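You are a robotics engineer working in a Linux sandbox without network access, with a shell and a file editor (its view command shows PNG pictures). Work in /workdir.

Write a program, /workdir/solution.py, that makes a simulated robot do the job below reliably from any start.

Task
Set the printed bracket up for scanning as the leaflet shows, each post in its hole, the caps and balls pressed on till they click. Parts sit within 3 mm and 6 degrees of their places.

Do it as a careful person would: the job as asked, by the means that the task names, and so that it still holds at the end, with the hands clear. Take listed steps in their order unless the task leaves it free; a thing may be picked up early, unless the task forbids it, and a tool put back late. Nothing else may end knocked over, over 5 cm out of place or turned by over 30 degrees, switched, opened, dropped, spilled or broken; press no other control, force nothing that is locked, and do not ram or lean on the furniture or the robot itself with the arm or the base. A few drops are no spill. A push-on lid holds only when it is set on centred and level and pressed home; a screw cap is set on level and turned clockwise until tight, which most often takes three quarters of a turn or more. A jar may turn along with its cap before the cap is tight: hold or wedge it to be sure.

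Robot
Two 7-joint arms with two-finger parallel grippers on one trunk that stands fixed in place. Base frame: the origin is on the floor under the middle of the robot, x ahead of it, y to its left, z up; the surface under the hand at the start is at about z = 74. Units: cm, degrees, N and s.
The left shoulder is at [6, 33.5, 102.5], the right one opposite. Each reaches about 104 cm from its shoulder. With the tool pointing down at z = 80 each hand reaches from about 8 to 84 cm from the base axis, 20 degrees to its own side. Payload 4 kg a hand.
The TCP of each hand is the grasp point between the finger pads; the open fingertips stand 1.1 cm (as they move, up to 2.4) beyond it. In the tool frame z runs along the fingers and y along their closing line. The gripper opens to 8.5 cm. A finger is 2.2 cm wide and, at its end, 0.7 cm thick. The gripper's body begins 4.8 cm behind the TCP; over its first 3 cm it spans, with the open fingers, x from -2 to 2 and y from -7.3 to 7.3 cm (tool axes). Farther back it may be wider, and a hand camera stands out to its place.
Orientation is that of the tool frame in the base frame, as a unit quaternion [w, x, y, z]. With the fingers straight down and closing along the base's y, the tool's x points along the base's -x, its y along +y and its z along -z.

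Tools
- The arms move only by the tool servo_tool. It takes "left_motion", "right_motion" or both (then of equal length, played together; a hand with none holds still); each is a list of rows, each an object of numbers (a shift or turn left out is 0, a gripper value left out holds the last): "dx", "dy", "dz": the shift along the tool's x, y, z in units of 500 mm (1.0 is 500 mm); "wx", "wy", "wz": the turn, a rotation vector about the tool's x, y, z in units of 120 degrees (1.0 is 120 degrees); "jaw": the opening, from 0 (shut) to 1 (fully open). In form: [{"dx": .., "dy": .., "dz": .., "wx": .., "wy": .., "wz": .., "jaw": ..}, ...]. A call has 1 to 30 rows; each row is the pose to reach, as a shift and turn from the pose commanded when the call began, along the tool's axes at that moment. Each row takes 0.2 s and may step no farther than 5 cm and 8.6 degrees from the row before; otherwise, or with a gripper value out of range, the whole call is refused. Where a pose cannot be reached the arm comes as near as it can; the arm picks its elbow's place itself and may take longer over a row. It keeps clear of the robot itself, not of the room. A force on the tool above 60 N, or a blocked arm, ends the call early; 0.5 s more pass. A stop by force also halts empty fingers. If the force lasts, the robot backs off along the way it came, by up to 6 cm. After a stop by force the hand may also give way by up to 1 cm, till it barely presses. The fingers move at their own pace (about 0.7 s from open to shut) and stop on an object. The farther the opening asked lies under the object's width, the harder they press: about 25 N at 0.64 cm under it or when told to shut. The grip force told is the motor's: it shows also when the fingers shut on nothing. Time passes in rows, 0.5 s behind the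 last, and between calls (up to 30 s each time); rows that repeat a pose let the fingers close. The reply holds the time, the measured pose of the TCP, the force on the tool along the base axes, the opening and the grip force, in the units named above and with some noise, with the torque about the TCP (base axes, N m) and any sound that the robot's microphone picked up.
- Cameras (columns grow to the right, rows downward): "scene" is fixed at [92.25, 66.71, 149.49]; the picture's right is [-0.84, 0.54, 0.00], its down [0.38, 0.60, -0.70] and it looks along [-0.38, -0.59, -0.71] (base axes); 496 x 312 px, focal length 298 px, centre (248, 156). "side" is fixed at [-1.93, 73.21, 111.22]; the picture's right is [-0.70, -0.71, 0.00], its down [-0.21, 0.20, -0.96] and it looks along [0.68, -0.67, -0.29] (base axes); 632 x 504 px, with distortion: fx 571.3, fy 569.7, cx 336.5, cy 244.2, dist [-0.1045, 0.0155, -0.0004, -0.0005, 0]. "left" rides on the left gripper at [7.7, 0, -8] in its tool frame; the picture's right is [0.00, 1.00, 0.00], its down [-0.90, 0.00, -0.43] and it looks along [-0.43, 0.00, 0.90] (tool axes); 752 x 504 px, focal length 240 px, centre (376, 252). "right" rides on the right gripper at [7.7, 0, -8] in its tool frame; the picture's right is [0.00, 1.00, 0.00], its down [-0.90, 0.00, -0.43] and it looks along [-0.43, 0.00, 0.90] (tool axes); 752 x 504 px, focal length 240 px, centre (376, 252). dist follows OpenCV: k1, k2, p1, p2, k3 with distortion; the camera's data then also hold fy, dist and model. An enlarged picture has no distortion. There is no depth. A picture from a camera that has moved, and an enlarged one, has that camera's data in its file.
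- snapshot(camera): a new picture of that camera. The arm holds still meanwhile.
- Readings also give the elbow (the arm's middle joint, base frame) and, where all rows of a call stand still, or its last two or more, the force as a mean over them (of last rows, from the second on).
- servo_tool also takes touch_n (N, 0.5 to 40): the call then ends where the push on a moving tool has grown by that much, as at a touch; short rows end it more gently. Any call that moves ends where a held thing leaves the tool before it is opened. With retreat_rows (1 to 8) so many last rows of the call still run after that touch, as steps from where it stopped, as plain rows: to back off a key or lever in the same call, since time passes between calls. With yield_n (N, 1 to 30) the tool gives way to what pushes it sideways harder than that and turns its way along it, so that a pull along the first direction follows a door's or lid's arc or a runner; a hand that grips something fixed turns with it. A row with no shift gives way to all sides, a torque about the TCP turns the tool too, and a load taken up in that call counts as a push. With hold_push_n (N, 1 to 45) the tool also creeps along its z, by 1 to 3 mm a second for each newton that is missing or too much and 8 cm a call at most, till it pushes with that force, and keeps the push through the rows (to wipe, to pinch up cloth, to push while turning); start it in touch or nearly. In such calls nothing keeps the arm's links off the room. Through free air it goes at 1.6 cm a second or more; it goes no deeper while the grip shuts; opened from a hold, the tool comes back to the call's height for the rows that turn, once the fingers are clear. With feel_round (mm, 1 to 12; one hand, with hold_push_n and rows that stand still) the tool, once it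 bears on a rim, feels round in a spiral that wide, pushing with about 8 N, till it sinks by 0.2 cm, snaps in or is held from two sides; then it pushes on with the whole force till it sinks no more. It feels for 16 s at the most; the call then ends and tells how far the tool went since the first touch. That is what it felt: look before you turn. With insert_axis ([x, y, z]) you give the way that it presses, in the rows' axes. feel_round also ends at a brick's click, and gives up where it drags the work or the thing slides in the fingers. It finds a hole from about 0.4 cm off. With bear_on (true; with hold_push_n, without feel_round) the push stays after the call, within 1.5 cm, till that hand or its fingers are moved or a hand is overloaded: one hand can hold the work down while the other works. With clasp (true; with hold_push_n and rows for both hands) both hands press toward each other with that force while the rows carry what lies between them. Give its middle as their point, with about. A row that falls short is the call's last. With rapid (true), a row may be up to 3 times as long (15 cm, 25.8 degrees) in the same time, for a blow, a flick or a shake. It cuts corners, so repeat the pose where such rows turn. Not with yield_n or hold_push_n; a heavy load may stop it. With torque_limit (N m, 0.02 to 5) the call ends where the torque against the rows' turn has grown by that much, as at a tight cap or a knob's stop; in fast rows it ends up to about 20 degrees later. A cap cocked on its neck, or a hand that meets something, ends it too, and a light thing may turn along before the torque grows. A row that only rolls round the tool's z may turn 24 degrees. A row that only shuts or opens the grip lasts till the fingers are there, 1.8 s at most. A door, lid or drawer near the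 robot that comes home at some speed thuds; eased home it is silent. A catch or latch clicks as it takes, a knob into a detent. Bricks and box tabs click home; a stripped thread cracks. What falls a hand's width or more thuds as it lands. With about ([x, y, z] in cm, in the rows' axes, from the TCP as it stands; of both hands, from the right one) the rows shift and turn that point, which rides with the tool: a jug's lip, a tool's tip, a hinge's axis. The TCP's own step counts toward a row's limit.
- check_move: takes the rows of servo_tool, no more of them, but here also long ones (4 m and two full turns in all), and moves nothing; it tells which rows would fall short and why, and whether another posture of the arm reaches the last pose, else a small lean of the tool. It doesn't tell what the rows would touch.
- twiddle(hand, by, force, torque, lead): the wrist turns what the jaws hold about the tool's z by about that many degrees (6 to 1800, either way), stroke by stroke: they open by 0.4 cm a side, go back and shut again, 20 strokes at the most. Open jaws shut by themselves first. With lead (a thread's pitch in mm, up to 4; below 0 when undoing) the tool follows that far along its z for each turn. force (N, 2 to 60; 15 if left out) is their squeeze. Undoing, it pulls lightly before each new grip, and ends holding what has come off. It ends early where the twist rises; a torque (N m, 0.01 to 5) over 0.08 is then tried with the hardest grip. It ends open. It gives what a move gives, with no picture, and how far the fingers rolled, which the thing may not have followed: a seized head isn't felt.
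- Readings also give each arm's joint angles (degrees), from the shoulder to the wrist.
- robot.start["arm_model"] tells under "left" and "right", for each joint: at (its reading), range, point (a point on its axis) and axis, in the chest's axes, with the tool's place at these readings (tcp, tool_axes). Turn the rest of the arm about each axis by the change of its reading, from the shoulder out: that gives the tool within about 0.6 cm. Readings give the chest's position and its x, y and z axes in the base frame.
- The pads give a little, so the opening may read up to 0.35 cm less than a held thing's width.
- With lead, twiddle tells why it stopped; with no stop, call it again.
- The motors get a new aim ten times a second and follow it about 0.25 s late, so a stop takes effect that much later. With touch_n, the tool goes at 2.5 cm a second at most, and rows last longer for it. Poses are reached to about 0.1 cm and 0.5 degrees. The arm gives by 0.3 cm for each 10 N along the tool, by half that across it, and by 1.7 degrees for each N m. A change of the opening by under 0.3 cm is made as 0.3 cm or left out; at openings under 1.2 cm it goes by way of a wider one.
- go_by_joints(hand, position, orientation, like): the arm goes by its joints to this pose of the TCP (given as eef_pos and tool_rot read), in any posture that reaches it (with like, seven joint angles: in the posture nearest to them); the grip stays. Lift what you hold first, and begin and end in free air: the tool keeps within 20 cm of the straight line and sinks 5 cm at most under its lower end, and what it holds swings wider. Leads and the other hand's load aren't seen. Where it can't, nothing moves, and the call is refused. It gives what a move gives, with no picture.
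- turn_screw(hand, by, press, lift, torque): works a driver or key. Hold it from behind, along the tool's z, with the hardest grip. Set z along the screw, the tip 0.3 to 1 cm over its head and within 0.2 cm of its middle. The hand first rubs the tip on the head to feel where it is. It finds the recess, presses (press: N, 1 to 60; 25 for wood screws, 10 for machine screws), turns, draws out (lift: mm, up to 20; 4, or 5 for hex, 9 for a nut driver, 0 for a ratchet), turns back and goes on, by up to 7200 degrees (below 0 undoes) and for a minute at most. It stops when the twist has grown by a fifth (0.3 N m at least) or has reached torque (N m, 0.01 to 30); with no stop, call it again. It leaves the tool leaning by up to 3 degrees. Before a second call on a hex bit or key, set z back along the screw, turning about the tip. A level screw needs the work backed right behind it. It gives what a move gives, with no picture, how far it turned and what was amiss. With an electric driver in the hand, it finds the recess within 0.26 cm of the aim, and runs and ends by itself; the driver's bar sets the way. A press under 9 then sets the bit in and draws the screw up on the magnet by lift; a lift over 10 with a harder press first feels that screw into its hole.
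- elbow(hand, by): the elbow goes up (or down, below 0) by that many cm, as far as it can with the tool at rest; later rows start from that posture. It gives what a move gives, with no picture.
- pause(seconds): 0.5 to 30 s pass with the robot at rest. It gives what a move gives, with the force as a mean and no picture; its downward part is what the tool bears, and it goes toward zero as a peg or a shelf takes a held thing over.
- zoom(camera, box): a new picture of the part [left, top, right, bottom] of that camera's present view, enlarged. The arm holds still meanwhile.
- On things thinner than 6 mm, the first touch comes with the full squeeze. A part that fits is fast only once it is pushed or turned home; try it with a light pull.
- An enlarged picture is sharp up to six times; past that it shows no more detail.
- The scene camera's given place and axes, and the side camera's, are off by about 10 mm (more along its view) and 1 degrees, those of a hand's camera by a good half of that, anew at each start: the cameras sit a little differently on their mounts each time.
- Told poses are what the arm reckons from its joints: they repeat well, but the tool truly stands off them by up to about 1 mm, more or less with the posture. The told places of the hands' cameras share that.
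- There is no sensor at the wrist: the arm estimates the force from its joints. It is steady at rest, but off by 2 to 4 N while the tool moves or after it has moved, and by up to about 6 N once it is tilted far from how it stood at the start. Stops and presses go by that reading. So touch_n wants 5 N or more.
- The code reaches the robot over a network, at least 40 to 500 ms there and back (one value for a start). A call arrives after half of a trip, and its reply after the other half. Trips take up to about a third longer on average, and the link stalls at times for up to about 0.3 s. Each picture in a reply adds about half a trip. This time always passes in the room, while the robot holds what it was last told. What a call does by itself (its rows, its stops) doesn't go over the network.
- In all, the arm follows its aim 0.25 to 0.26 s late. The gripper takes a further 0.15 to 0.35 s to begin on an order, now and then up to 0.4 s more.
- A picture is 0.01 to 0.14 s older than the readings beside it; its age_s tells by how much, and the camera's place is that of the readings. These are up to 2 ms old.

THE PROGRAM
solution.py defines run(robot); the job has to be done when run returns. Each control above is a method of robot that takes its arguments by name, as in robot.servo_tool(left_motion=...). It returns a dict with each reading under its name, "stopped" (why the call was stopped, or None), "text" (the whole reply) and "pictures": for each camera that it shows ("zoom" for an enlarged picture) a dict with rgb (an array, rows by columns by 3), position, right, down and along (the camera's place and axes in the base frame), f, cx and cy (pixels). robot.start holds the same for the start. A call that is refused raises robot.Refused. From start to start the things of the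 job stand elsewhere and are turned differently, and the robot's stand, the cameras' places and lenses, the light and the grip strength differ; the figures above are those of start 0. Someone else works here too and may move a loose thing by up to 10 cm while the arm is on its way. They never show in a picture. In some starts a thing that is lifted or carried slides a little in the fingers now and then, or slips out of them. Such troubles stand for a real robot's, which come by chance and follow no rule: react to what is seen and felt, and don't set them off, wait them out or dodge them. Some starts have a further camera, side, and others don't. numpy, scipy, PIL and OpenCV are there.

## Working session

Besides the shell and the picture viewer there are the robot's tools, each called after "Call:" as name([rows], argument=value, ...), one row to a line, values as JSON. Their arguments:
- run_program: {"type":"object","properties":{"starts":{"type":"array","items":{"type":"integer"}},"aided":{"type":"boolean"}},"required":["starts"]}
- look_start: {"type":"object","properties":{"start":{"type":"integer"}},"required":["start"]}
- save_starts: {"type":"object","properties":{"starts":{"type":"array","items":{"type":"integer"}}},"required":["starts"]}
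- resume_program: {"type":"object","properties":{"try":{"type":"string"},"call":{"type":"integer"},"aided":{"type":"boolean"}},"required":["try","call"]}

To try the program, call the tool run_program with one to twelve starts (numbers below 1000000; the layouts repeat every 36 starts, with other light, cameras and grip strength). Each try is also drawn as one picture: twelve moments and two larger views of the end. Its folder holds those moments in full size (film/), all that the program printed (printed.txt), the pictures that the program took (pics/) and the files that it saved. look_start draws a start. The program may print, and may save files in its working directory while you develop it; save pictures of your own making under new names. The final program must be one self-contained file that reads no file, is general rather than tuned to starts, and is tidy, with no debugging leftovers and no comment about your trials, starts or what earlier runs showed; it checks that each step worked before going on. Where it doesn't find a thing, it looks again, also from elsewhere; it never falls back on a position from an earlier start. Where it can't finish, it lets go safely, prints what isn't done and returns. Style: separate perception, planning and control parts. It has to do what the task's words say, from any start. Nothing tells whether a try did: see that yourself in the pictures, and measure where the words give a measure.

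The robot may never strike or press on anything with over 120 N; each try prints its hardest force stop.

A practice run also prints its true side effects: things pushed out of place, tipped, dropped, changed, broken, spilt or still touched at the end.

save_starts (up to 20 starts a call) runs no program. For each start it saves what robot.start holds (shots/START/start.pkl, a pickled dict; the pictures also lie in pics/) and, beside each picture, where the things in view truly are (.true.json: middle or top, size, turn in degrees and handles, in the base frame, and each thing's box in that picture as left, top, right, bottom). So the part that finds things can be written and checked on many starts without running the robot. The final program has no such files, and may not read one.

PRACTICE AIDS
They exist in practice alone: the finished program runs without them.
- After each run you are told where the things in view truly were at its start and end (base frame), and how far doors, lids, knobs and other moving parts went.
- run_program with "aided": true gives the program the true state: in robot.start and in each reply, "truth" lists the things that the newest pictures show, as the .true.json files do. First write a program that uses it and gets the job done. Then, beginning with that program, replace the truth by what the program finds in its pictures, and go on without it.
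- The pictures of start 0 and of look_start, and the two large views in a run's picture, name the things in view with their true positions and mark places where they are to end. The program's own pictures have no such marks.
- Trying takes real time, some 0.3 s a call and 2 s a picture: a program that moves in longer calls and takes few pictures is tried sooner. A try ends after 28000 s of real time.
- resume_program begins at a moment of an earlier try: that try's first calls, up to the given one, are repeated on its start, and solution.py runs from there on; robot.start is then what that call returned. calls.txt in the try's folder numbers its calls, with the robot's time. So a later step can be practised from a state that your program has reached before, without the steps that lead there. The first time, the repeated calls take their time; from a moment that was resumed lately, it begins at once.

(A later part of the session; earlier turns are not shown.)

```bash
cd /workdir && cat src/g_job.py
```

```text
# =============================================================================
# The job
# =============================================================================

HOVER = 7.0   # how far over a part the hand stops to look at it
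TOUCH, SEATING_PUSH, FIRM_PUSH, FULL_PUSH = 8.0, 14.0, 25.0, 36.0
ATTEMPTS = 10
LOOKOUTS = [(x, out * y, out * yaw) for out in SIDES.values()
            for x, y, yaw in ((48, 14, 0), (66, 14, 180), (70, 40, 180), (45, 42, 0), (62, 30, 90), (92, 32, 0))]


class Job:
    """Finds the parts and seats them one by one."""

    def __init__(self, robot):
        readings = dict(robot.start)
        self.planner = Planner(readings)
        self.hands = {side: Hand(robot, side, readings, self.planner) for side in SIDES}
        self.hand = self.hands['left']   # the hand at work
        self.world = World()
        self.origin = None               # where the held part was taken from
        self.clicked = set()             # the seats at which a click was heard
        self.troubles = (Setback, robot.Refused)

    # ---- getting about

    def use(self, side):
        """Work with this hand from now on, with the other one out of its way."""
        if self.hand.side != side and self.hand.load:
            return
        self.hand = self.hands[side]
        for other in self.hands.values():
            if other is not self.hand:
                self.park(other)

    def go(self, goal, opening=None):
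        self.hand.travel(goal, obstacle_points(self.world.things()), opening)

    def go_over(self, x, y, yaw, side):
        self.use(side)
        self.go(self.planner.lookout(self.hand.side, x, y, yaw), None if self.hand.load else JAW_SPAN)

    def park(self, hand):
        """Take a hand high and out to its own side."""
        place = np.array([38.0, 52.0 * SIDES[hand.side], HIGH])
        if np.linalg.norm(hand.tool[:3, 3] - place) > 3:
            tools = pose(place, tool_axes(np.arange(0, 360, 15)))
            wrist = self.planner.arms[hand.side].solve(tools, 0)[0][:, 6]
            goal = tools[np.argmin(np.abs(wrist - np.clip(hand.joints[6], -110, 110)))]
            hand.travel(goal, obstacle_points(self.world.things()))

    # ---- finding things

    def wide_view(self):
        self.world.carried = self.hand.load and self.hand.load.kind
        return self.hand.look()

    def look_from(self, x, y, yaw, side=None):
        """A wide view from high over a place on the table."""
        self.go_over(x, y, yaw, side or ('left' if y > 0 else 'right'))
        return self.wide_view()

    def find_landmarks(self, views):
        """Find the leaflet and the plate roughly, in views whose cameras are not calibrated yet."""
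        self.world = World()
        for kind in (LEAFLET, PLATE):
            found = [item for view in views for item in self.world.candidates(kind, 0, [view]) if item[0] > LIKELY]
            self.world.loose += apart(found)[:1]

    def survey(self, attempt):
        """Calibrate both cameras on the plate and find everything on the table."""
        if attempt:
            self.find_landmarks([self.look_from(55, 14 * out, 60 * attempt) for out in SIDES.values()])
        else:
            self.find_landmarks([hand.first_view for hand in self.hands.values()])
        if not self.world.plate:
            raise Setback('the plate is not in sight')
        views = [view for side in SIDES for view in self.survey_side(side, 10 * attempt)]
        self.world = World([self.world.plate], table=find_table(views))
        self.world.search(views)

    def survey_side(self, side, spin):
        """One hand's views of the plate and of its half of the table; its camera is calibrated from them."""
        hand, out = self.hands[side], SIDES[side]
        x, y, _ = self.world.plate.centre
        stations = [(x - 3, y + 3 * out, 0), (x + 3, y + 2 * out, 90 * out), (x + 1, y + 12 * out, 180),
                    (70, 38 * out, 180), (58, 33 * out, 90 * out)]
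        views = [self.look_from(x, y, yaw + spin, side) for x, y, yaw in stations] + [hand.first_view]
        result = calibrate(views, hand.mount)
        if not result:
            raise Setback(f'the {side} camera could not be calibrated')
        hand.mount, plate = result
        self.world.plate.frame = plate.frame
        return views

    def seek(self, kind):
        """Look over the table, first from where the hand is and then from ever farther, for a thing of this kind."""
        x, y, _ = self.hand.tool[:3, 3]
        lookouts = [(x, y, 0), (x, y, 180)] + sorted(LOOKOUTS, key=lambda place: np.hypot(place[0] - x, place[1] - y))
        views = []
        while not self.world.all_of(kind):
            if len(views) == len(lookouts):
                self.world.search(views, [kind], FAINT)
                raise Setback(f'no {kind.name} is in sight')
            views.append(self.look_from(*lookouts[len(views)]))
            self.world.search(views[-1:])
            if len(views) > 1:
                self.world.search(views)

    def study(self, thing):
        """Look closely from three sides at a part that may have fallen."""
        side = 'left' if thing.centre[1] > 0 else 'right'
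        views = []
        for yaw in (0, 90 * SIDES[side], 180):
            self.go_over(*(thing.centre - 5 * turn(Z, yaw) @ X)[:2], yaw, side)
            views.append(self.hand.look_at(thing.skin, 3))
        self.world.study(thing, views)

    def close_view(self, seat):
        return self.hand.look_at(apply(seat.frame(self.world.plate), seat.kind.corners), 2.5)

    # ---- taking a part

    def choose_way(self, seat, wary):
        """Plan how to take a part for the seat; study the part first if wary, or if no grasp seems to fit."""
        for _ in range(6):
            self.seek(PLATE)
            self.seek(seat.kind)
            way = self.planner.way_to_seat(seat, self.world)
            thing = way.thing if way else self.world.next_to_take(seat.kind)[0]
            if (wary or not way) and not (thing.astray or self.world.in_hole(thing)):
                self.study(thing)
            elif way:
                return way
            else:
                self.shove(thing)
                break
        raise Setback(f'there is no way to take a {seat.kind.name}')

    def approach(self, seat, wary):
        """Hover over a part for the seat until a look from there bears the plan out."""
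        for _ in range(6):
            way = self.choose_way(seat, wary)
            thing, planned = way.thing, way.thing.frame
            self.planner.tried.append(way.grasp)
            self.use(way.side)
            self.go(shifted(way.grasp, HOVER * Z), way.opening)
            self.world.refind(thing, self.hand.look_at(thing.skin, 1.5))
            self.world.update(self.wide_view())
            if thing in self.world.loose:
                shift, angle = difference(thing.kind, planned, thing.frame)
                way.grasp = follow_thing(way.grasp, thing, planned)
                points = obstacle_points(self.world.without(thing).things())
                if shift < 1 and angle < 10 and self.planner.crowding(way.grasp, way.opening, points) < np.inf:
                    return way
        raise Setback(f'the {seat.kind.name} does not stay where it was seen')

    def shove(self, thing):
        """Shove or drag a part that the fingers cannot get round into the open; it has to be found anew."""
        way = self.planner.shoving(thing, self.world)
        try:
            if way:
                side, start, end = way
                self.planner.tried.append(start)
                self.use(side)
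                self.go(shifted(start, 4 * Z), 0)
                path = [*blend(self.hand.tool, start, step=1.0), *blend(start, end, step=0.5), end]
                self.hand.follow(path, touch_n=SEATING_PUSH)
        finally:
            self.world.loose.remove(thing)

    def pick(self, way):
        """Go down round the part, see that it is between the fingers, grip it and lift it."""
        hand, thing, planned = self.hand, way.thing, way.thing.frame
        hand.move(shifted(way.grasp, (HOVER - 1.5) * Z))
        if hand.move(way.grasp, touch_n=TOUCH):
            raise Setback(f'the hand met something over the {thing.kind.name}')
        in_sight = self.world.refind(thing, hand.look_at(thing.skin, 1.5))
        shift, angle = difference(thing.kind, planned, thing.frame)
        if not in_sight or shift > 0.4 or angle > 15:
            raise Setback(f'the {thing.kind.name} is not between the fingers')
        self.world.loose.remove(thing)
        self.origin = thing.frame
        hand.grip(thing)
        hand.rise(3.0)

    def fetch(self, seat, wary):
        """Get a part for the seat into a hand, by way of stopovers where it lies badly."""
        for leg in range(4):
            way = self.approach(seat, wary and not leg)
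            self.pick(way)
            if way.stopover is None:
                return
            self.set_down(way.stopover)
            self.planner.tried.clear()
        raise Setback(f'the {seat.kind.name} does not come to lie well')

    # ---- putting a part down

    def tool_for(self, goals):
        """The best pose of the tool for bringing the held part to one of the goal frames."""
        part, points = self.hand.load, obstacle_points(self.world.things())
        _, tool = self.planner.placing(self.hand.side, part.kind, part.frame, goals, points)
        if tool is None:
            raise Setback(f'the {part.kind.name} cannot be put in place as it is held')
        return tool

    def set_down(self, goals):
        """Put the held part down in one of the goal frames."""
        hand = self.hand
        goal = self.tool_for(goals)
        self.go(shifted(goal, 3 * Z))
        hand.move(shifted(goal, 1.5 * Z), step=1.0)
        hand.push(goal, TOUCH)
        hand.release()
        hand.rise(HOVER)
        self.world.search([self.wide_view()])

    def put_back(self):
        """Put the held part where it came from, or else on a free spot."""
        kind = self.hand.load.kind
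        try:
            self.set_down(alike_frames(kind, self.origin))
        except Setback:
            if not self.hand.load:
                raise
            frames = [frame for spot in self.planner.free_spots(kind, self.world, 3) for tilt in kind.tilts
                      for frame in resting_frames(kind, tilt, spot)]
            self.set_down(np.concatenate([alike_frames(kind, frame) for frame in frames]))

    def let_go(self):
        """Lower the held part onto a free spot, however it is held, and open the fingers there."""
        hand = self.hand
        for x, y, _ in self.planner.free_spots(hand.load.kind, self.world, 1):
            self.go_over(x, y, 0, hand.side)
        hand.move(at_height(hand.tool, TABLE_Z + 1), step=1.0, touch_n=TOUCH)
        hand.release()
        hand.rise(HOVER)

    def sight_seat(self, seat):
        """From one close view of the held part and its seat: the pose of the tool that would seat it."""
        hand = self.hand
        view = hand.look_at(np.array([*hand.held.skin, *apply(seat.frame(self.world.plate), seat.kind.corners)]), 2.5)
        held = find_in_hand(hand.held, view, self.world.seated_things())
        if not held:
            raise Setback(f'the {seat.kind.name} does not show in the fingers')
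        hand.load.frame = inverse(hand.tool) @ held.frame
        plate = find_plate_nearby(self.world, view, [held]) or self.world.plate
        error = (plate.centre - self.world.plate.centre) * [1, 1, 0]
        if np.linalg.norm(error) > 0.35:
            self.world.plate.frame = shifted(self.world.plate.frame, error)
        return nearest_alike(seat.kind, seat.frame(plate), held.frame) @ inverse(hand.load.frame)

    def line_up(self, seat):
        """Hold the part straight over its seat; returns the pose of the tool that would seat it."""
        hand, above = self.hand, (seat.kind.entry + 2.0) * Z
        for _ in range(4):
            self.seek(PLATE)
            frame = seat.frame(self.world.plate)
            self.go(shifted(self.tool_for(alike_frames(seat.kind, frame)), above))
            self.world.update(self.wide_view(), self.world.plate)
            if self.world.plate and difference(seat.kind, frame, seat.frame(self.world.plate))[0] < 1:
                goal = self.sight_seat(seat)
                if hand.is_at(shifted(goal, above)):
                    return goal
        raise Setback(f'the {seat.kind.name} does not stay lined up')

    def insert(self, seat):
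        """Bring the held part down into its seat and let go of it there."""
        hand, kind = self.hand, seat.kind
        goal = self.line_up(seat)
        hand.move(shifted(goal, (kind.entry + 0.3) * Z), step=1.0)
        hand.push(goal, SEATING_PUSH)
        if not hand.clicked and hand.tool[2, 3] > goal[2, 3] + (0.6 if kind.clicks else 0.3):
            hand.feel_way_in()
        if not (kind.clicks and hand.clicked):
            miss = (self.sight_seat(seat) @ hand.load.frame)[:3, 3] - hand.held.frame[:3, 3]
            if np.linalg.norm(miss[:2]) > 0.6 or miss[2] < -0.6:
                raise Setback(f'the {kind.name} did not go into its seat')
        if kind.clicks and not hand.clicked:
            hand.push(hand.tool, FIRM_PUSH)
        hand.release()
        hand.rise(HOVER)
        if kind.clicks and hand.clicked:
            self.clicked.add(seat)

    def check_seat(self, seat):
        """See whether the seat holds its part; one that stands there askew counts as loose."""
        thing = find_on_seat(self.world, seat, self.close_view(seat))
        self.world.seated = [other for other in self.world.seated if other is not seat]
        if thing and sits_on(seat, thing, self.world.plate):
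            self.world.seated.append(seat)
            return True
        self.clicked.discard(seat)
        self.world.loose += [thing] if thing else []
        return False

    def press_home(self, seat):
        """Press a cap or ball from above with shut fingertips until it clicks or takes the full push twice."""
        self.seek(PLATE)
        way = self.planner.pressing(seat, self.world, self.hand.side)
        if not way:
            raise Setback(f'there is no way to press on the {seat.kind.name}')
        side, goal = way
        self.use(side)
        self.go(shifted(goal, 3 * Z), 0)
        for _ in range(2):
            self.hand.move(shifted(goal, 0.8 * Z), step=1.0)
            self.hand.push(goal, FULL_PUSH)
            if self.hand.clicked:
                self.clicked.add(seat)
                break
        self.hand.move(shifted(goal, 3 * Z), seat.kind.width + 2)

    # ---- the steps in their order

    def place(self, seat, attempt):
        """Bring a part into the seat and press it home; a later attempt goes on from how things stand."""
        if attempt:
            self.back_off(seat)
        else:
            self.planner.tried.clear()
        if self.hand.load and attempt % 3 == 2:
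            self.put_back()
        if seat not in self.world.seated:
            if not self.hand.load:
                self.fetch(seat, wary=attempt % 2 == 1)
            self.insert(seat)
            if not self.check_seat(seat):
                raise Setback(f'the {seat.kind.name} does not stand on its seat')
        if seat.kind.clicks and seat not in self.clicked:
            self.press_home(seat)
            if not self.check_seat(seat):
                raise Setback(f'the {seat.kind.name} came off under the push')

    def lift_clear(self):
        tool = self.hand.tool
        if tool[2, 3] < TABLE_Z + 18:
            self.hand.move(at_height(tool, min(tool[2, 3] + HOVER, TABLE_Z + 20)), step=1.5)

    def back_off(self, seat):
        """After a setback, lift the hand clear and see how things stand; a lost part may have fallen into its seat."""
        self.lift_clear()
        view, plate = self.wide_view(), self.world.plate
        if plate and self.world.missing(seat.kind) > 0:
            if np.linalg.norm((seat.frame(plate) - self.hand.tool)[:2, 3]) < 6:
                self.check_seat(seat)
        self.world.update(view)

    def inspect(self, attempt):
        """Look the fixture over; a topmost part that shows on its seat from no side counts as not seated."""
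        doubtful = [seat for seat in self.world.seated if seat.kind in (CAP, DRUM, BALL)]
        self.seek(PLATE)
        plate = self.world.plate
        for yaw in (0, 180, 90):
            if doubtful:
                self.look_from(*plate.centre[:2], yaw + 20 * attempt)
                view = self.hand.look_at(obstacle_points([plate, *self.world.seated_things()]), 0)
                doubtful = [seat for seat in doubtful
                            if not ((thing := find_on_seat(self.world, seat, view)) and sits_on(seat, thing, plate))]
        self.world.seated = [seat for seat in self.world.seated if seat not in doubtful]
        self.clicked -= set(doubtful)

    def withdraw(self, attempt):
        """Put down what is still held and take the hands clear."""
        self.lift_clear()
        if self.hand.load and attempt < 2:
            self.put_back()
        elif self.hand.load:
            self.let_go()
        for hand in self.hands.values():
            self.park(hand)

    def persist(self, step, *details):
        """Try a step until it works; returns whether it did."""
        for attempt in range(ATTEMPTS):
            try:
                step(*details, attempt)
                return True
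            except self.troubles as trouble:
                print(f'Setback: {trouble}.')
        return False

    def assemble(self):
        """Seat the parts in the leaflet's order, as far as that works, and once more what the last look misses."""
        for _ in range(2):
            for seat in SEATS:
                if seat not in self.world.seated and not self.persist(self.place, seat):
                    return
            self.persist(self.inspect)
            if len(self.world.seated) == len(SEATS):
                return

    def report(self):
        for number, step in enumerate(LEAFLET_STEPS, 1):
            for seat in step:
                if seat not in self.world.seated:
                    print(f'Not done: step {number}, a {seat.kind.name} is not on its seat.')
                elif seat.kind.clicks and seat not in self.clicked:
                    print(f'Not sure: step {number}, a {seat.kind.name} was pressed on, but no click was heard.')
        print(f'{len(self.world.seated)} of {len(SEATS)} parts are on their seats.')


def run(robot):
    job = Job(robot)
    try:
        if job.persist(job.survey):
            job.assemble()
    finally:
        job.persist(job.withdraw)
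        job.report()
```

```bash
cd /workdir && cat src/b_things.py && cat lib.py && cat tflip.py && ls runs | tail -15
```

```text
# =============================================================================
# The things of the job
# =============================================================================

TABLE_Z = 74.0
TABLE_SIZE = np.array([86.0, 140.0])
WITHIN_TABLE = np.array([(30.0, -58.0), (98.0, 58.0)])   # an area that the table top covers wherever the robot stands
PITCH = 4.2
RACK_PITCH = 4.6
PEG_LENGTH = 1.2
JAW_SPAN = 8.52
SIDES = {'left': 1, 'right': -1}


@dataclass(eq=False)
class Piece:
    """A convex piece of one material."""
    material: str
    corners: np.ndarray

    @cached_property
    def hull(self):
        return ConvexHull(self.corners)

    @cached_property
    def planes(self):
        return np.unique(self.hull.equations.round(5), axis=0)


@dataclass(eq=False)
class Mark:
    """An outline on a level face; its material lies inside it, or outside if it is a hole."""
    material: str
    outline: np.ndarray
    hole: bool = False
    facing: int = 1   # -1 on the underside


@dataclass(eq=False)
class Kind:
    """A kind of thing. Its z axis is up as it stands in the fixture."""
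    name: str
    material: str
    pieces: list
    marks: list = field(default_factory=list)
    heart: tuple = (0, 0, 0)   # a point amid its main material
    period: float = 0          # the turn about z after which it looks the same; 0 if it is round
    tilts: tuple = (0,)        # the tilts at which it can rest on a level top
    tipping: tuple = (0, 0)    # how far past the first two of these it may be let go and still fall back
    holes: tuple = ()          # the mouths of the holes that take pegs
    has_peg: bool = False
    width: float = 0.0         # between the fingers
    waist: tuple = (0, 0)      # the heights between which it is a cylinder of that width
    grips: tuple = ()          # the points that the middle of the pads should take
    finger_floor: float = -9   # the fingertips stay above this height
    entry: float = 0.0         # how far it goes down from first meeting its seat
    clicks: bool = False

    @cached_property
    def corners(self):
        return np.concatenate([piece.corners for piece in self.pieces])

    @cached_property
    def radius(self):
        return np.linalg.norm(self.corners - self.heart, axis=1).max()

    @cached_property
    def length(self):
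        return self.corners[:, 2].max()

    @cached_property
    def core(self):
        """Points a millimetre apart on the axis of its waist."""
        return np.reshape([(*self.heart[:2], z) for z in np.arange(*self.waist, 0.1)], (-1, 3))

    @cached_property
    def skin(self):
        """Points spread over the surface, for telling how near the hand comes."""
        step = np.clip(self.radius / 16, 0.35, 1.2)
        points = [self.corners]
        for piece in self.pieces:
            for a, b, c in piece.corners[piece.hull.simplices]:
                count = int(max(np.linalg.norm(b - a), np.linalg.norm(c - a), np.linalg.norm(c - b)) / step) + 1
                u, v = np.array(np.tril_indices(count + 1))[..., None] / count
                points.append(a + u * (b - a) + v * (c - b))
        points = np.concatenate(points)
        return points[np.unique(np.round(points / step), axis=0, return_index=True)[1]]

    def resting(self, tilt):
        """Its frame as it rests at that tilt on the plane z = 0, with its heart over the origin."""
        frame = pose(rotation=turn(Y, tilt)) @ pose(-np.array(self.heart))
        return shifted(frame, -Z * lowest(frame, self.corners))

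    def width_as_held(self, in_hand):
        """Its width between the fingers when it has this frame in the tool's."""
        return self.length if abs(in_hand[1, 2]) > 0.7 else self.width


@dataclass(eq=False)
class Thing:
    kind: Kind
    frame: np.ndarray
    astray: bool = False   # whether it has fallen somewhere and may be hard to get at

    @property
    def centre(self):
        return apply(self.frame, self.kind.heart)

    @property
    def tilt(self):
        return angle_between(self.frame[:3, 2], Z)

    @property
    def skin(self):
        return apply(self.frame, self.kind.skin)

    def overlaps(self, other):
        """Whether it takes up the same room as another thing of its kind."""
        if other.kind is not self.kind:
            return False
        own, others = (apply(thing.frame, [self.kind.heart, *self.kind.core]) for thing in (self, other))
        return np.linalg.norm(own[:, None] - others, axis=2).min() < 0.7 * self.kind.width

    def turned(self, axis, degrees):
        """The same thing, turned about an axis through its heart."""
        return Thing(self.kind, pose(self.centre, turn(axis, degrees)) @ shifted(self.frame, -self.centre))

    def end_for_end(self):
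        return self.turned(self.frame[:3, 1], 180)


def nearest_alike(kind, goal, frame):
    """The frame that is alike to the goal and turned least from the given one."""
    spin = heading((goal[:3, :3].T @ swing(frame[:3, 2], goal[:3, 2]) @ frame[:3, 0]))
    return goal @ pose(rotation=turn(Z, kind.period * np.round(spin / kind.period) if kind.period else spin))


def difference(kind, a, b):
    """The distance and the angle between two frames of a part, leaving out turns that do not show."""
    b = nearest_alike(kind, b, a)
    shift, spin = apply(a, kind.heart) - apply(b, kind.heart), to_rotvec(a[:3, :3].T @ b[:3, :3])
    return np.linalg.norm(shift), np.linalg.norm(spin)


# ---- the shapes of the things

def lathe(material, *profile, centre=(0, 0)):
    """A turned piece with this profile of (radius, height) pairs."""
    return Piece(material, np.concatenate([circle(r, z, centre) for r, z in profile]))


def box(material, low, high):
    return Piece(material, np.array(np.meshgrid(*zip(low, high)), float).reshape(3, -1).T)


def lattice(columns, rows, pitch, z):
    return [((i - (columns - 1) / 2) * pitch, (j - (rows - 1) / 2) * pitch, z)
            for j in range(rows) for i in range(columns)]


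def peg(material):
    return lathe(material, (0.4, 0), (0.5, 0.1), (0.5, PEG_LENGTH))


def stem(name, material, length, lying):
    top = length - 0.9
    return Kind(name, material,
                [peg('steel'), lathe(material, (1.0, 1.2), (1.0, 1.48)), lathe(material, (0.65, 1.48), (0.65, top)),
                 lathe('steel', (0.35, top), (0.35, length - 0.11), (0.25, length))],
                heart=(0, 0, max(2.9, top - 3)), tilts=(0, lying), has_peg=True, width=1.3, waist=(2, top),
                grips=[(0, 0, max(3.1, top - 3))], finger_floor=1.9, entry=PEG_LENGTH)


def rack(name, columns, rows):
    x, y = columns * RACK_PITCH / 2, rows * RACK_PITCH / 2
    holes = lattice(columns, rows, RACK_PITCH, 1.8)
    return Kind(name, 'dark', [box('dark', (-x, -y, 0), (x, y, 1.8))],
                [Mark('any', circle(0.6, 1.8, hole), hole=True) for hole in holes],
                heart=(0, 0, 1.8), period=180, holes=holes)


HOLES = lattice(5, 4, PITCH, 0)
STRIPE = np.array([(-10, -8.9, 0), (10, -8.9, 0), (10, -8.1, 0), (-10, -8.1, 0)])
FEET = [(-PITCH, 0), (PITCH, 0), (0, 2 * PITCH)]
BOSS = (0, 0.7)

PLATE = Kind('hole plate', 'grey',
             [box('grey', (-11.2, -9.2, -0.05), (11.2, 9.2, 0)), box('any', (-11.2, -9.2, -2), (11.2, 9.2, -0.05))],
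             [Mark('ring', circle(radius, 0, hole), hole=radius < 0.7) for hole in HOLES for radius in (0.86, 0.652)]
             + [Mark('amber', STRIPE)],
             period=360, holes=HOLES)
LEAFLET = Kind('leaflet', 'white', [Piece('white', box('white', (0, -21, 0), (0.2, 21, 30.9)).corners @ turn(Y, 30).T)],
               heart=(2.5, 0, 4.3), period=360)
WIDE_RACK = rack('wide rack', 3, 2)
LONG_RACK = rack('long rack', 4, 1)
REST_POST = Kind('rest post', 'blue',
                 [peg('steel'), lathe('blue', (1.1, 1.2), (1.1, 2.92), (1.01, 3.0)),
                  lathe('steel', (0.4, 3.0), (0.4, 4.0), (0.22, 4.2))],
                 heart=(0, 0, 2.1), tilts=(0, 90), has_peg=True, width=2.2, waist=(1.2, 2.9),
                 grips=[(0, 0, 2.2)], finger_floor=1.55, entry=PEG_LENGTH)
CLAMP_POST = Kind('clamp post', 'amber',
                  [peg('amber'), lathe('amber', (0.895, 1.2), (0.895, 3.76), (0.86, 3.8)),
                   lathe('amber', (0.4, 3.8), (0.4, 5.73), (0.28, 5.85))],
                  heart=(0, 0, 2.5), tilts=(0, 90), has_peg=True, width=1.8, waist=(1.2, 3.8),
                  grips=[(0, 0, 2.7)], finger_floor=1.6, entry=PEG_LENGTH)
BRACKET = Kind('bracket', 'amber',
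               [Piece('amber', np.concatenate([circle(1.15, z, end) for z in (0, 0.8) for end in (BOSS, foot)]))
                for foot in FEET] + [lathe('amber', (2.11, 0), (2.11, 0.8), centre=BOSS),
                                     lathe('amber', (2.0, 0.8), (2.0, 3.29), (1.89, 3.4), centre=BOSS)],
               [Mark('any', circle(0.46, 0.8, foot), hole=True) for foot in FEET],
               heart=(*BOSS, 0.8), period=360, width=4.0, waist=(1.0, 3.3),
               grips=[(*BOSS, 2.4)], finger_floor=1.3, entry=1.2)
STRAP = Kind('strap', 'red', [box('red', (-5.59, -1, 0), (5.59, 1, 1))],
             [Mark('any', circle(0.49, 1, (x, 0)), hole=True) for x in (-PITCH, PITCH)],
             heart=(0, 0, 0.5), period=180, width=2.0,
             grips=[(x, 0, 0.5) for x in (-4.2, -3.6, 0, 3.6, 4.2)], entry=2.1)
CAP = Kind('cap', 'dark', [lathe('dark', (1.12, 0), (1.12, 1.34), (0.9, 1.58))],
           [Mark('ring', circle(0.47), hole=True, facing=-1)],
           heart=(0, 0, 0.8), tilts=(0, 90, 180), tipping=(35, 15), width=2.2, waist=(0, 1.35),
           grips=[(0, 0, 0.8)], finger_floor=0.3, entry=1.1, clicks=True)
DRUM = Kind('target drum', 'dark', [peg('steel'), lathe('dark', (1.5, 1.2), (1.5, 3.68), (1.38, 3.81))],
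            [Mark('white', circle(0.9, 3.81)), Mark('white', circle(0.35, 3.81), hole=True)],
            heart=(0, 0, 2.0), tilts=(0, 90, 180), has_peg=True, width=3.0, waist=(1.2, 3.7),
            grips=[(0, 0, 2.6)], finger_floor=1.6, entry=PEG_LENGTH)
SHORT_STEM = stem('short stem', 'green', 5.1, 97)
LONG_STEM = stem('long stem', 'dark', 9.3, 93)
BALL = Kind('ball', 'white',
            [lathe('steel', (0.905, 0), (0.905, 0.94), (0.85, 1.0)),
             lathe('white', *[(1.406 * np.sin(a), 2.19 - 1.406 * np.cos(a)) for a in np.linspace(0.55, 3.1, 16)])],
            heart=(0, 0, 2.19), tilts=(76.4, 0), width=2.8, grips=[(0, 0, 2.19)], entry=0.9, clicks=True)


# ---- what the leaflet shows

@dataclass(eq=False)
class Seat:
    """A part's place: the column and row of the holes under it, and its foot's height over the plate."""
    kind: Kind
    column: float
    row: float
    height: float = -PEG_LENGTH

    def frame(self, plate):
        return plate.frame @ pose((self.column * PITCH, self.row * PITCH, self.height))


LEAFLET_STEPS = [
    [Seat(REST_POST, -1, -0.5), Seat(REST_POST, 1, -0.5), Seat(REST_POST, 0, 1.5)],
    [Seat(CLAMP_POST, -1, 0.5), Seat(CLAMP_POST, 1, 0.5)],
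    [Seat(BRACKET, 0, -0.5, 1.8)],
    [Seat(STRAP, 0, 0.5, 2.6)],
    [Seat(CAP, -1, 0.5, 3.6), Seat(CAP, 1, 0.5, 3.6)],
    [Seat(DRUM, 2, 1.5)],
    [Seat(SHORT_STEM, -1, -1.5), Seat(LONG_STEM, 2, -0.5), Seat(LONG_STEM, -2, 1.5)],
    [Seat(BALL, -1, -1.5, 3.0), Seat(BALL, 2, -0.5, 7.2), Seat(BALL, -2, 1.5, 7.2)],
]
SEATS = [seat for step in LEAFLET_STEPS for seat in step]
SURROUNDINGS = (PLATE, LEAFLET, WIDE_RACK, LONG_RACK)
PARTS = (BRACKET, STRAP, REST_POST, SHORT_STEM, CLAMP_POST, LONG_STEM, DRUM, CAP, BALL)


# ---- the shape of the hand

def fingertip(opening):
    """How far the fingertips stand beyond the TCP."""
    return np.sqrt(5.715 ** 2 - (3.757 - (8.5 - opening) / 2) ** 2) - 3.29


def finger_boxes(opening):
    """The pads, their backs and the knuckles as (low, high) corners in the tool frame."""
    tip, y = fingertip(opening), opening / 2
    one = np.array([[(-1.1, y, tip - 3.75), (1.1, y + 0.7, tip)],
                    [(-0.75, y + 0.7, tip - 3.75), (0.75, y + 1.3, tip - 0.6)],
                    [(-1.4, y, tip - 5.5), (1.4, y + 3.2, tip - 3.8)]])
    return np.concatenate([one, np.sort(one * [1, -1, 1], axis=1)])


BODY_BOXES = np.array([[(-2, -6.7, -8), (2, 6.7, -5)],          # linkage
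                       [(-3, -4.3, -12), (3, 4.3, -4.8)],       # palm
                       [(-5.4, -2.5, -12), (-3, 2.5, -7.7)],    # cable block
                       [(3, -1.6, -11.2), (9.7, 1.6, -7.7)],    # camera
                       [(3, -5, -17), (8, 5, -13)],             # vision module
                       [(-4.5, -4.5, -36), (4.5, 4.5, -9.5)]])  # wrist


@lru_cache(maxsize=None)
def hand_in_view(opening):
    """The parts of the gripper that its own camera sees."""
    pieces = [box('dark', low, high) for low, high in finger_boxes(opening)]
    root = box('dark', (-2, 0.6, -9), (2, 5.5, -7)).corners
    links = [Piece('dark', np.concatenate([pieces[i].corners, root * [1, side, 1]]))
             for i, side in ((2, 1), (5, -1))]
    return Kind('hand', 'dark', pieces + links + [box('dark', (-3.7, -2, -12), (3.7, 2, -6))])
import glob,json,pickle,time,sys,os
for f in sorted(glob.glob('/workdir/src/*.py')): exec(compile(open(f).read(),f,'exec'))
exec(open('/workdir/dbg.py').read())
from truth import alltruth
np.set_printoptions(precision=2,suppress=True,linewidth=200)
def q2R(q): return Rotation.from_quat([q[1],q[2],q[3],q[0]]).as_matrix()
NAMES={'hole plate':PLATE,'rest post':REST_POST,'clamp post':CLAMP_POST,'printed bracket':BRACKET,'clamp strap':STRAP,'long stem':LONG_STEM,'short stem':SHORT_STEM,'target drum':DRUM,'clamp cap':CAP,'reference ball':BALL}
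def mid(t): c=t.kind.corners;return apply(t.frame,(c.min(0)+c.max(0))/2)
def compare(world,s,tol=1.):
    out=[];used=[]
    for t in alltruth(s%36):
        c=world.all_of(NAMES[t['name']]);d=[np.linalg.norm(mid(x)-t['centre']) for x in c]
        if not d or min(d)>tol: out.append(f"MISS {t['name']} {t['centre']} {min(d) if d else -1:.1f}")
        else: used.append(min(d))
    return out,used
def draw(view,things,k=1):
    im=np.ascontiguousarray(cv2.resize(view.rgb.astype('u1'),None,fx=k,fy=k))
    for t in things:
        e=visible_edges(t,view,view.hand,spacing=3)
        for p in view.project(apply(t.frame,e.points)): cv2.circle(im,tuple(np.round((p+.5)*k-.5).astype(int)),0,(255,0,255),-1)
    return Image.fromarray(im)
KINDS={k.name:k for k in SURROUNDINGS+PARTS}
class LazyView(View):
    def __init__(s,p,*a):
        View.__init__(s,p,*a);del s.__dict__['rgb'];s.jpg=p['jpg']
    @property
    def rgb(s): return s.__dict__.get('rgb') if 'rgb' in s.__dict__ else cv2.imdecode(s.jpg,1).astype('f4')
    @rgb.setter
    def rgb(s,v): s.__dict__['rgb']=v
def load(run):
    d=pickle.load(open(glob.glob(f'/workdir/runs/{run}/log.pkl')[0],"rb"));vs=[]
    for i,v in enumerate(d['views']):
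        w=LazyView(dict(rgb=np.zeros((504,752,3),'f4')[:,:,:],jpg=v['jpg'],f=v['f'],cx=v['cx'],cy=v['cy']),v['tool'],v['opening'],v['mount'],v['table']);w.size=np.array(w.rgb.shape[1::-1]);w.side=v['side'];w.index=i;w.t=v['t'];vs.append(w)
    return d,vs
def mk(t): return t and Thing(KINDS[t[0]],t[1])
def world_at(d,i):
    l,s,*tb=d['views'][i]['world'];return World([mk(t) for t in l],[SEATS[k] for k in s],*tb)
def show(run,idx,out='v/a.png',cols=3,w=500,raw=False):
    d,vs=load(run);ims=[]
    for i in idx:
        th=[mk(e[3] or e[2]) for e in d['events'] if e[1]==i];W=world_at(d,i)
        ims.append(overlay(vs[i],[] if raw else th,[t for t in th if t.kind is not PLATE]+W.seated_things(),crop=False))
    mont(ims,out,cols,w,labels=list(idx))
def crops(items,out='v/a.png',cols=4,size=300):
    ims=[];cache={}
    for r,i,*name in items:
        if r not in cache: cache[r]=load(r)
        d,vs=cache[r];v=vs[i]
        for e in d['events']:
            if e[1]==i and e[0]!='plate' and (not name or e[2][0]==name[0]):
                t=mk(e[3] or e[2]);k=max(1,int(60/v.scale(t.centre)))
                im=overlay(v,[t],k=k);im.thumbnail((size,size));s=size/max(im.size);ims.append((im.resize((int(im.width*s),int(im.height*s))),f'{r[-2:]}:{i}'))
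    mont([a for a,b in ims],out,cols,labels=[b for a,b in ims])
exec(open('lib.py').read())
def flip(t): return Thing(t.kind, t.frame@pose(t.kind.heart,turn(Y,180))@pose(-np.array(t.kind.heart)))
for run in sys.argv[1:]:
    d,vs=load(run)
    for e in d['events']:
        t=mk(e[3] or e[2])
        if t.kind is REST_POST and e[0]=='refind' and t.tilt>20 and e[3]:
            v=vs[e[1]];w=world_at(d,e[1]);w.loose=[x for x in w.loose if np.linalg.norm(x.centre-t.centre)>1]
            m=w.masks(t.kind,[v]);o=[]
            for x in (t,flip(t)):
                th,s=settle(x,[v],w.things());o.append((round(s,2),round(float(outline_score(th,[v],m)),2)))
            print(run,e[1],int(v.focal),o)
        if t.kind is REST_POST and e[0] in('hand','seat') and e[3]:
            v=vs[e[1]];o=[]
            for x in (t,flip(t)): o.append(round(fit(x,[v],np.eye(3),[.1,.1,.1,1,1,1],8)[1],2))
            print(run,e[1],e[0],o)
027_start3
028_start42
028_start45
028_start46
028_start47
028_start48
028_start49
030_start48
031_start49
032_start50
032_start51
032_start52
032_start55
032_start58
032_start59
```

```bash
cd /workdir && cat src/c_view.py && cat dev/log.py dev/full.py
```

```text
# =============================================================================
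# Perception
# =============================================================================

# ---- pictures, and fitting outlines to them

def ramp(value, zero, one):
    return np.clip((value - zero) / (one - zero), 0, 1)


def sample(image, pixels):
    """Bilinear look-up at an array of (column, row) places."""
    grid = np.ascontiguousarray(pixels, np.float32).reshape(len(pixels), -1, 2)
    values = cv2.remap(image, grid, None, cv2.INTER_LINEAR, borderMode=cv2.BORDER_REPLICATE)
    return values.reshape(pixels.shape[:-1] + image.shape[2:])


class View:
    """A hand camera's picture, with the tool's pose and the camera's mount on the tool."""

    def __init__(self, picture, tool, opening, mount, table_colour):
        self.rgb = np.asarray(picture['rgb'], np.float32)
        self.focal = picture['f']
        self.middle = np.array([picture['cx'], picture['cy']]) - 0.5
        self.size = np.array(self.rgb.shape[1::-1])
        self.tool = tool
        self.frame = tool @ mount
        self.hand = [Thing(hand_in_view(round(opening, 1)), tool)]
        self.table_colour = table_colour
        self._maps = {}

    @property
    def eye(self):
        return self.frame[:3, 3]

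    def project(self, points):
        local = (points - self.eye) @ self.frame[:3, :3]
        return local[..., :2] / np.maximum(local[..., 2:], 0.3) * self.focal + self.middle

    def contains(self, pixels, border):
        return np.all((pixels > border) & (pixels < self.size - 1 - border), axis=-1)

    def scale(self, point):
        """Pixels to a cm at that point."""
        return self.focal / max((point - self.eye) @ self.frame[:3, 2], 1.0)

    @cached_property
    def smooth(self):
        return cv2.GaussianBlur(self.rgb, (0, 0), 0.8)

    @cached_property
    def tints(self):
        """Lightness, redness and blueness as logarithms, each against the bare table nearby."""
        log = np.log((self.smooth + 6) / (self.table_colour + 6)).astype(np.float32)
        light, red, blue = log[..., 1], log[..., 0] - log[..., 1], log[..., 2] - log[..., 1]
        bare = ((np.abs(red) < 0.05) & (np.abs(blue) < 0.07) & (light > -0.8)).astype(np.float32)
        total, weight = (cv2.GaussianBlur(cv2.resize(a, (47, 32), interpolation=cv2.INTER_AREA), (0, 0), 3)
                         for a in (light * bare, bare))
        return light - cv2.resize(total / (weight + 0.05), tuple(map(int, self.size))), red, blue

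    def likeness(self, material):
        """How much each pixel looks like the material, from 0 to 1."""
        if material not in self._maps:
            light, red, blue = self.tints
            cool = blue - red
            plain = ramp(cool, 0.6, 0.45) * ramp(np.abs(red), 0.35, 0.22) * ramp(blue, -0.3, -0.15)
            rules = {
                'blue': lambda: ramp(cool, 0.45, 0.75) * ramp(blue, 0.1, 0.3),
                'green': lambda: ramp(red, -0.22, -0.45) * ramp(blue, 0.15, 0.0),
                'red': lambda: ramp(red, 0.3, 0.55) * ramp(blue, -0.5, -0.25),
                'amber': lambda: ramp(blue, -0.17, -0.4) * ramp(red, -0.12, -0.02),
                'dark': lambda: ramp(light - cool, -0.6, -0.95) * plain,
                'white': lambda: ramp(cool + 0.3 * light, 0.08, 0.2) * ramp(light, -0.25, 0.0) * plain,
                'steel': lambda: ramp(cool, 0.05, 0.14) * ramp(light, -0.85, -0.55) * plain,
                'grey': lambda: ramp(cool, 0.1, 0.22) * plain,
                'table': lambda: ramp(abs(cool), 0.16, 0.09) * ramp(abs(red), 0.12, 0.07) * ramp(light, -1.1, -0.8),
                'ring': lambda: 2.5 * light,
                'any': lambda: np.zeros_like(light),
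            }
            self._maps[material] = rules[material]().astype(np.float32)
        return self._maps[material]

    def over(self, area):
        """A mask that is 1 where the picture has this rectangle of the table's plane for its background."""
        columns, rows = (np.arange(n, dtype=np.float32) - middle for n, middle in zip(self.size, self.middle))
        rays = [right * columns + down * rows[:, None] + along * self.focal
                for right, down, along in self.frame[:3, :3]]
        reach = (self.eye[2] - TABLE_Z) / np.maximum(-rays[2], 1e-3)
        x, y = (self.eye[i] + reach * rays[i] for i in (0, 1))
        return (x > area[0, 0]) & (x < area[1, 0]) & (y > area[0, 1]) & (y < area[1, 1])

    def open_area(self, things):
        """A mask that is 1 where neither the hand nor any of these things shows."""
        mask = np.ones(self.size[::-1], np.uint8)
        for thing in [*things, *self.hand]:
            for piece in thing.kind.pieces:
                points = apply(thing.frame, piece.corners)
                if ((points - self.eye) @ self.frame[:3, 2]).max() > 1:
                    pixels = np.clip(self.project(points), -30000, 30000)
                    cv2.fillConvexPoly(mask, cv2.convexHull(np.round(pixels).astype(np.int32)), 0)
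        return cv2.erode(mask, np.ones((5, 5), np.uint8), borderValue=0).astype(np.float32)


@dataclass
class Edges:
    """Points on a thing's outlines as one view shows them; the normals point away from their material."""
    points: np.ndarray
    normals: np.ndarray
    materials: np.ndarray

    def __getitem__(self, keep):
        return Edges(self.points[keep], self.normals[keep], self.materials[keep])


def first_hit(piece, frame, eye, targets):
    """Where the rays from the eye enter the piece, as a share of the way to their targets."""
    local = inverse(frame)
    origin = apply(local, eye)
    slope = (apply(local, targets) - origin) @ piece.planes[:, :3].T
    slope[np.abs(slope) < 1e-9] = 1e-9
    cross = -(piece.planes[:, :3] @ origin + piece.planes[:, 3]) / slope
    enter = np.where(slope < 0, cross, 0).max(1)
    leave = np.where(slope > 0, cross, np.inf).min(1)
    return np.where(enter < leave, enter, np.inf)


def trace(loop, pixels, spacing):
    """Points about a spacing apart along a closed outline, and the outward normals in the picture."""
    run = np.roll(pixels, -1, 0) - pixels
    length = np.clip(np.linalg.norm(run, axis=1), 1e-6, 600)
    ends = np.cumsum(length)
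    count = int(np.clip(ends[-1] / spacing, 8, 160))
    along = (np.arange(count) + 0.5) * ends[-1] / count
    i = np.searchsorted(ends, along)
    share = (1 - (ends[i] - along) / length[i])[:, None]
    sense = np.sign(np.sum(pixels[:, 0] * run[:, 1] - pixels[:, 1] * run[:, 0]))
    return loop[i] * (1 - share) + np.roll(loop, -1, 0)[i] * share, sense * unit(run[i])[:, ::-1] * [1, -1]


def visible_edges(thing, view, blockers=(), spacing=4.0, border=3):
    """The outlines of a thing that neither it nor the blockers hide, in its own frame."""
    kind, frame = thing.kind, thing.frame
    parts = []
    for index, piece in enumerate(kind.pieces):
        pixels = view.project(apply(frame, piece.corners))
        hull = cv2.convexHull(pixels.astype(np.float32), returnPoints=False)[:, 0]
        parts.append((*trace(piece.corners[hull], pixels[hull], spacing), piece.material, index))
    for mark in kind.marks:
        if mark.facing * (apply(inverse(frame), view.eye)[2] - mark.outline[0, 2]) > 1.5:
            points, normals = trace(mark.outline, view.project(apply(frame, mark.outline)), spacing)
            parts.append((points, -normals if mark.hole else normals, mark.material, -1))
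    counts = [len(part[0]) for part in parts]
    edges = Edges(np.concatenate([part[0] for part in parts]), np.concatenate([part[1] for part in parts]),
                  np.repeat([part[2] for part in parts], counts))
    owner = np.repeat([part[3] for part in parts], counts)
    world = apply(frame, edges.points)
    beside = world + 0.04 * edges.normals @ view.frame[:3, :2].T
    in_front = 1 - 0.15 / np.linalg.norm(world - view.eye, axis=1)
    keep = view.contains(view.project(world), border) & ((world - view.eye) @ view.frame[:3, 2] > 2)
    for index, piece in enumerate(kind.pieces):
        if len(parts) > 1:
            hit = first_hit(piece, frame, view.eye, beside)
            same = (edges.materials == piece.material) & (owner >= 0)
            keep &= (owner == index) | ~((hit < in_front) | (same & np.isfinite(hit)))
    for other in blockers:
        sight = unit(other.centre - view.eye)
        near = keep & (np.linalg.norm(np.cross(unit(world - view.eye), sight), axis=1)
                       * np.linalg.norm(other.centre - view.eye) < other.kind.radius + 0.2)
        for piece in other.kind.pieces if near.any() else ():
            keep[near] &= first_hit(piece, other.frame, view.eye, beside[near]) > in_front[near]
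    return edges[keep]


def contrast(view, edges, pixels, offset):
    """How much more each edge's material shows inside it than outside; pixels may have leading axes."""
    out = np.zeros(pixels.shape[:-1], np.float32)
    for material in np.unique(edges.materials):
        of = edges.materials == material
        depth = np.clip(0.1 * view.focal / (view.eye[2] - TABLE_Z), 0.8, offset) if material == 'ring' else offset
        inner, outer = (pixels[..., of, :] + side * depth * edges.normals[of] for side in (-1, 1))
        inside, outside = sample(view.likeness(material), inner), sample(view.likeness(material), outer)
        if material == 'dark':
            outside = outside * ramp(sample(view.tints[0], outer) - sample(view.tints[0], inner), 0.45, 0.1)
        out[..., of] = np.minimum(inside - outside, 1)
    return out


def match_edges(view, edges, frame, reach):
    """For each edge point, the place across it where the picture changes as it should, and a weight."""
    pixels = view.project(apply(frame, edges.points))
    steps = np.arange(-reach - 2, reach + 2.01, 0.5)
    line = pixels[None] + steps[:, None, None] * edges.normals
    colour = sample(view.smooth, line)
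    change = np.zeros(line.shape[:2])
    change[1:-1] = np.linalg.norm(colour[2:] - colour[:-2], axis=2)
    fitting = np.maximum(contrast(view, edges, line, 2.5), 0.25)
    merit = np.sqrt(change) * fitting * np.exp(-0.5 * (steps[:, None] / (1.2 * reach)) ** 2)
    best, each = merit[4:-4].argmax(0) + 4, np.arange(len(pixels))
    window = best + np.arange(-2, 3)[:, None]
    best = window[change[window, each].argmax(0), each]
    left, peak, right = (change[best + k, each] for k in (-2, 0, 2))
    bend = 2 * peak - left - right
    shift = steps[best] + np.clip(0.5 * (right - left) / np.maximum(bend, 1e-3), -1, 1)
    weight = ramp(peak, 3, 12) * ramp(fitting[best, each], 0, 0.5) * (bend > 0)
    return np.sum(pixels * edges.normals, axis=1) + shift, weight


def fit(thing, views, axes, spread, first_reach, blockers=()):
    """Move a thing so that its outlines meet the pictures' edges.

    spread: how far it may be off along and about the given axes; first_reach: how many pixels
    off an edge may be. Returns the thing and the share of its outlines that the pictures bear out.
    The last unknown lets all outlines swell, so that blur or a slightly other size is not taken for depth.
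    """
    anchor = pose(thing.centre, axes)
    local = inverse(anchor) @ thing.frame
    basis = np.diag(np.asarray(spread, float))[:, np.flatnonzero(spread)]
    state, support = np.zeros(basis.shape[1] + 1), 0.0
    slack = max(1.3, 0.02 * views[0].scale(thing.centre))

    def place(values):
        return anchor @ nudge(basis @ values[:-1]) @ local

    for reach in np.geomspace(first_reach, 2, int(2.3 * np.log(first_reach)) + 1):
        now = Thing(thing.kind, place(state))
        found = []
        for view in views:
            edges = visible_edges(now, view, [*blockers, *view.hand])
            if len(edges.points):
                found.append((view, edges, *match_edges(view, edges, now.frame, reach + abs(state[-1]) * slack)))
        if not found:
            return now, 0.0
        weight = np.concatenate([item[3] for item in found])

        def misses(values):
            frame = place(values)
            return np.concatenate([np.sum(v.project(apply(frame, e.points)) * e.normals, axis=1) - goal
                                   for v, e, goal, _ in found]) + 0.5 * slack * values[-1]

        miss, ones = misses(state), np.eye(len(state))
        slopes = np.stack([(misses(state + 0.01 * step) - miss) / 0.01 for step in ones], 1)
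        change = np.zeros(len(state))
        for tolerance in np.array([1, 0.5, 0.3, 0.2, 0.2]) * reach:
            trust = 0.5 * weight / (1 + ((miss + slopes @ change) / tolerance) ** 2) ** 2
            change = -np.linalg.solve(slopes.T @ (trust[:, None] * slopes) + ones, slopes.T @ (trust * miss) + state)
        state = state + change
        counted = np.where(np.isin(np.concatenate([item[1].materials for item in found]), ('any', 'steel')), 0.3, 1.0)
        support = np.sum(counted * (weight > 0.3) * (np.abs(miss + slopes @ change) < slack)) / (counted.sum() + 5)
    return Thing(thing.kind, place(state)), support


# ---- development only
import pickle, time, traceback, sys
np.set_printoptions(precision=2, suppress=True, linewidth=200)
VIEWS, EVENTS = [], []
T0 = time.time()
LOG = open('log.txt', 'w')
def log(*a):
    print(*a, file=LOG, flush=True)
def wrap_method(cls, name, after):
    old = getattr(cls, name)
    def new(*a, **k):
        r = old(*a, **k); after(r, *a, **k); return r
    setattr(cls, name, new)
def wrap_function(name, after):
    old = globals()[name]
    def new(*a, **k):
        r = old(*a, **k); after(r, *a, **k); return r
    globals()[name] = new
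def _v(r, hand, picture):
    r.index = len(VIEWS)
    VIEWS.append(dict(side=hand.side, jpg=cv2.imencode('.jpg', np.asarray(picture['rgb'], 'u1'), [cv2.IMWRITE_JPEG_QUALITY, 99, cv2.IMWRITE_JPEG_SAMPLING_FACTOR, cv2.IMWRITE_JPEG_SAMPLING_FACTOR_444])[1], f=picture['f'], cx=picture['cx'], cy=picture['cy'], tool=r.tool, opening=hand.opening, mount=hand.mount, table=hand.table_colour, t=hand.readings['t'],
                      world=_w(JOB[0].world) if JOB else None, load=_t(getattr(hand, 'load', None))))
    log(f"  view {r.index} {hand.side[0]} f{picture['f']:.0f}")
JOB = []
def _t(t): return t and (t.kind.name, t.frame.copy())
def _w(w): return [_t(t) for t in w.loose], [SEATS.index(s) for s in w.seated], w.table
wrap_method(Hand, '_view', _v)
REPLY = [None]
_note = Hand._note
def note(self, reply):
    REPLY[0] = reply
    if self.load and abs(reply[self.side + '_width'] - self.load.kind.width) > .5: log('    LOST', reply[self.side + '_eef_pos'], reply[self.side + '_width'], reply['stopped'], reply['text'].partition('heard:')[2][:40])
    return _note(self, reply)
Hand._note = note
def _f(r, hand, poses, opening=None, aim=None, **o):
    r = REPLY[0]
    g = np.asarray(poses[-1]); e = hand.tool[:3, 3] - g[:3, 3]
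    sound = [l for l in r['text'].split('\n') if not any(l.startswith(p) for p in ('t:', 'left', 'right', 'chest'))]
    sound = [l.split(';')[0].replace('the force on the tool changed by as much as was asked', 'TOUCH').replace('(left hand)', '').replace('(right hand)', '') for l in sound]
    o = {k: v for k, v in o.items() if k != 'insert_axis'}
    log(f"    t{r['t']:.0f} {hand.side[0]} n{len(poses)} {o or ''} at{hand.tool[:3, 3]} e{e} r{np.linalg.norm(to_rotvec(g[:3, :3].T @ hand.tool[:3, :3])):.1f} w{hand.opening} g{r[hand.side + '_grip_force']} F{r[hand.side + '_ft_force']}", *sound)
wrap_method(Hand, 'follow', _f)
wrap_method(Hand, '_travel_by_joints', lambda r, hand, goal, opening: log('    BY JOINTS', hand.side, goal[:3, 3], hand.joints))
def _d(a, b, axes=np.eye(3)):
    return f"{axes.T @ (b.centre - a.centre)} rot{axes.T @ to_rotvec(b.frame[:3, :3] @ a.frame[:3, :3].T)}"
LAST = []
wrap_function('fit', lambda r, *a, **k: LAST.append(r[1]))
def _h(r, held, view, b):
    EVENTS.append(('hand', view.index, _t(held), _t(r)))
    log('  in hand', held.kind.name, r and _d(held, r, view.tool[:3, :3]), 'sup' + '/'.join(f'{x:.2f}' for x in LAST[-5:]))
wrap_function('find_in_hand', _h)
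def _p(r, world, view, held=()):
    plate = world.plate
    EVENTS.append(('plate', view.index, _t(plate), _t(r)))
    log('  plate', r and _d(plate, r), f'sup{LAST[-1]:.2f}')
wrap_function('find_plate_nearby', _p)
def _s(r, world, seat, view):
    t = Thing(seat.kind, seat.frame(world.plate))
    EVENTS.append(('seat', view.index, _t(t), _t(r)))
    log('  on seat', seat.kind.name, r and _d(t, r), f'sup{LAST[-2]:.2f}/{LAST[-1]:.2f}')
wrap_function('find_on_seat', _s)
_refind = World.refind
def refind(self, thing, view):
    old = Thing(thing.kind, thing.frame); r = _refind(self, thing, view)
    EVENTS.append(('refind', view.index, _t(old), _t(thing) if r else None))
    log('  refind', thing.kind.name, old.centre, _d(old, thing) if r else 'GONE', f'merit{MERIT[-2]:.2f}/{MERIT[-1]:.2f}')
    return r
World.refind = refind
MERIT = []
wrap_method(World, 'appraise', lambda r, *a, **k: MERIT.append(r[0]))
wrap_function('right_way_round', lambda r, thing, view, b: r is not thing and log('  FLIPPED', LAST[-2:]))
wrap_method(Job, '__init__', lambda r, job, robot: JOB.append(job))
_search = World.search
def search(self, views, *a, **k):
    old = list(self.loose); _search(self, views, *a, **k)
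    new = [f'{t.kind.name}{t.centre.round(1)}/{t.tilt:.0f}' for t in self.loose if t not in old]
    if new: log('  found', *new, 'missing', [k.name for k in SURROUNDINGS + PARTS if self.missing(k)])
World.search = search
_place = Job.place
def place(self, seat, attempt):
    log(f'SEAT {SEATS.index(seat)} {seat.kind.name} #{attempt} real {time.time() - T0:.0f}'); _place(self, seat, attempt)
Job.place = place
def dump(job):
    pickle.dump(dict(views=VIEWS, events=EVENTS, mounts={s: h.mount for s, h in job.hands.items()}, world=_w(job.world)), open('log.pkl', 'wb'))
wrap_method(Planner, 'way_to_seat', lambda r, *a: log('  way', r and f"{r.side} cost{r.cost:.1f} tilt{angle_between(r.grasp[:3, 2], -Z):.0f} at{r.grasp[:3, 3]} open{r.opening:.1f} {'' if r.stopover is None else 'STOPOVER'}"))
wrap_method(Planner, 'shoving', lambda r, P, thing, w: log('  SHOVE', thing.centre, r and (r[0], r[1][:3, 3], r[2][:3, 3])))
_study = World.study
def study(self, thing, views):
    old = list(self.loose); _study(self, thing, views)
    new = [t for t in self.loose if t not in old]
    for v in views: EVENTS.append(('study', v.index, _t(thing), _t(new[0]) if new else None))
    log('  STUDY', thing.kind.name, thing.centre, round(thing.tilt), '->', [(t.centre, round(t.tilt)) for t in new], f'{max(MERIT[-25:]):.2f}')
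World.study = study
_print = print
def print(*a, **k):
    if 'file' in k or not str(a[0]).startswith(('Not done', 'Setback')): _print(*a, **k)
    if 'file' not in k: _print('PRINT', *a, file=LOG, flush=True)
_run = run
def run(robot):
    try:
        _run(robot)
    except Exception:
        print(traceback.format_exc())
    print('real', round(time.time() - T0))
    dump(JOB[0])
```

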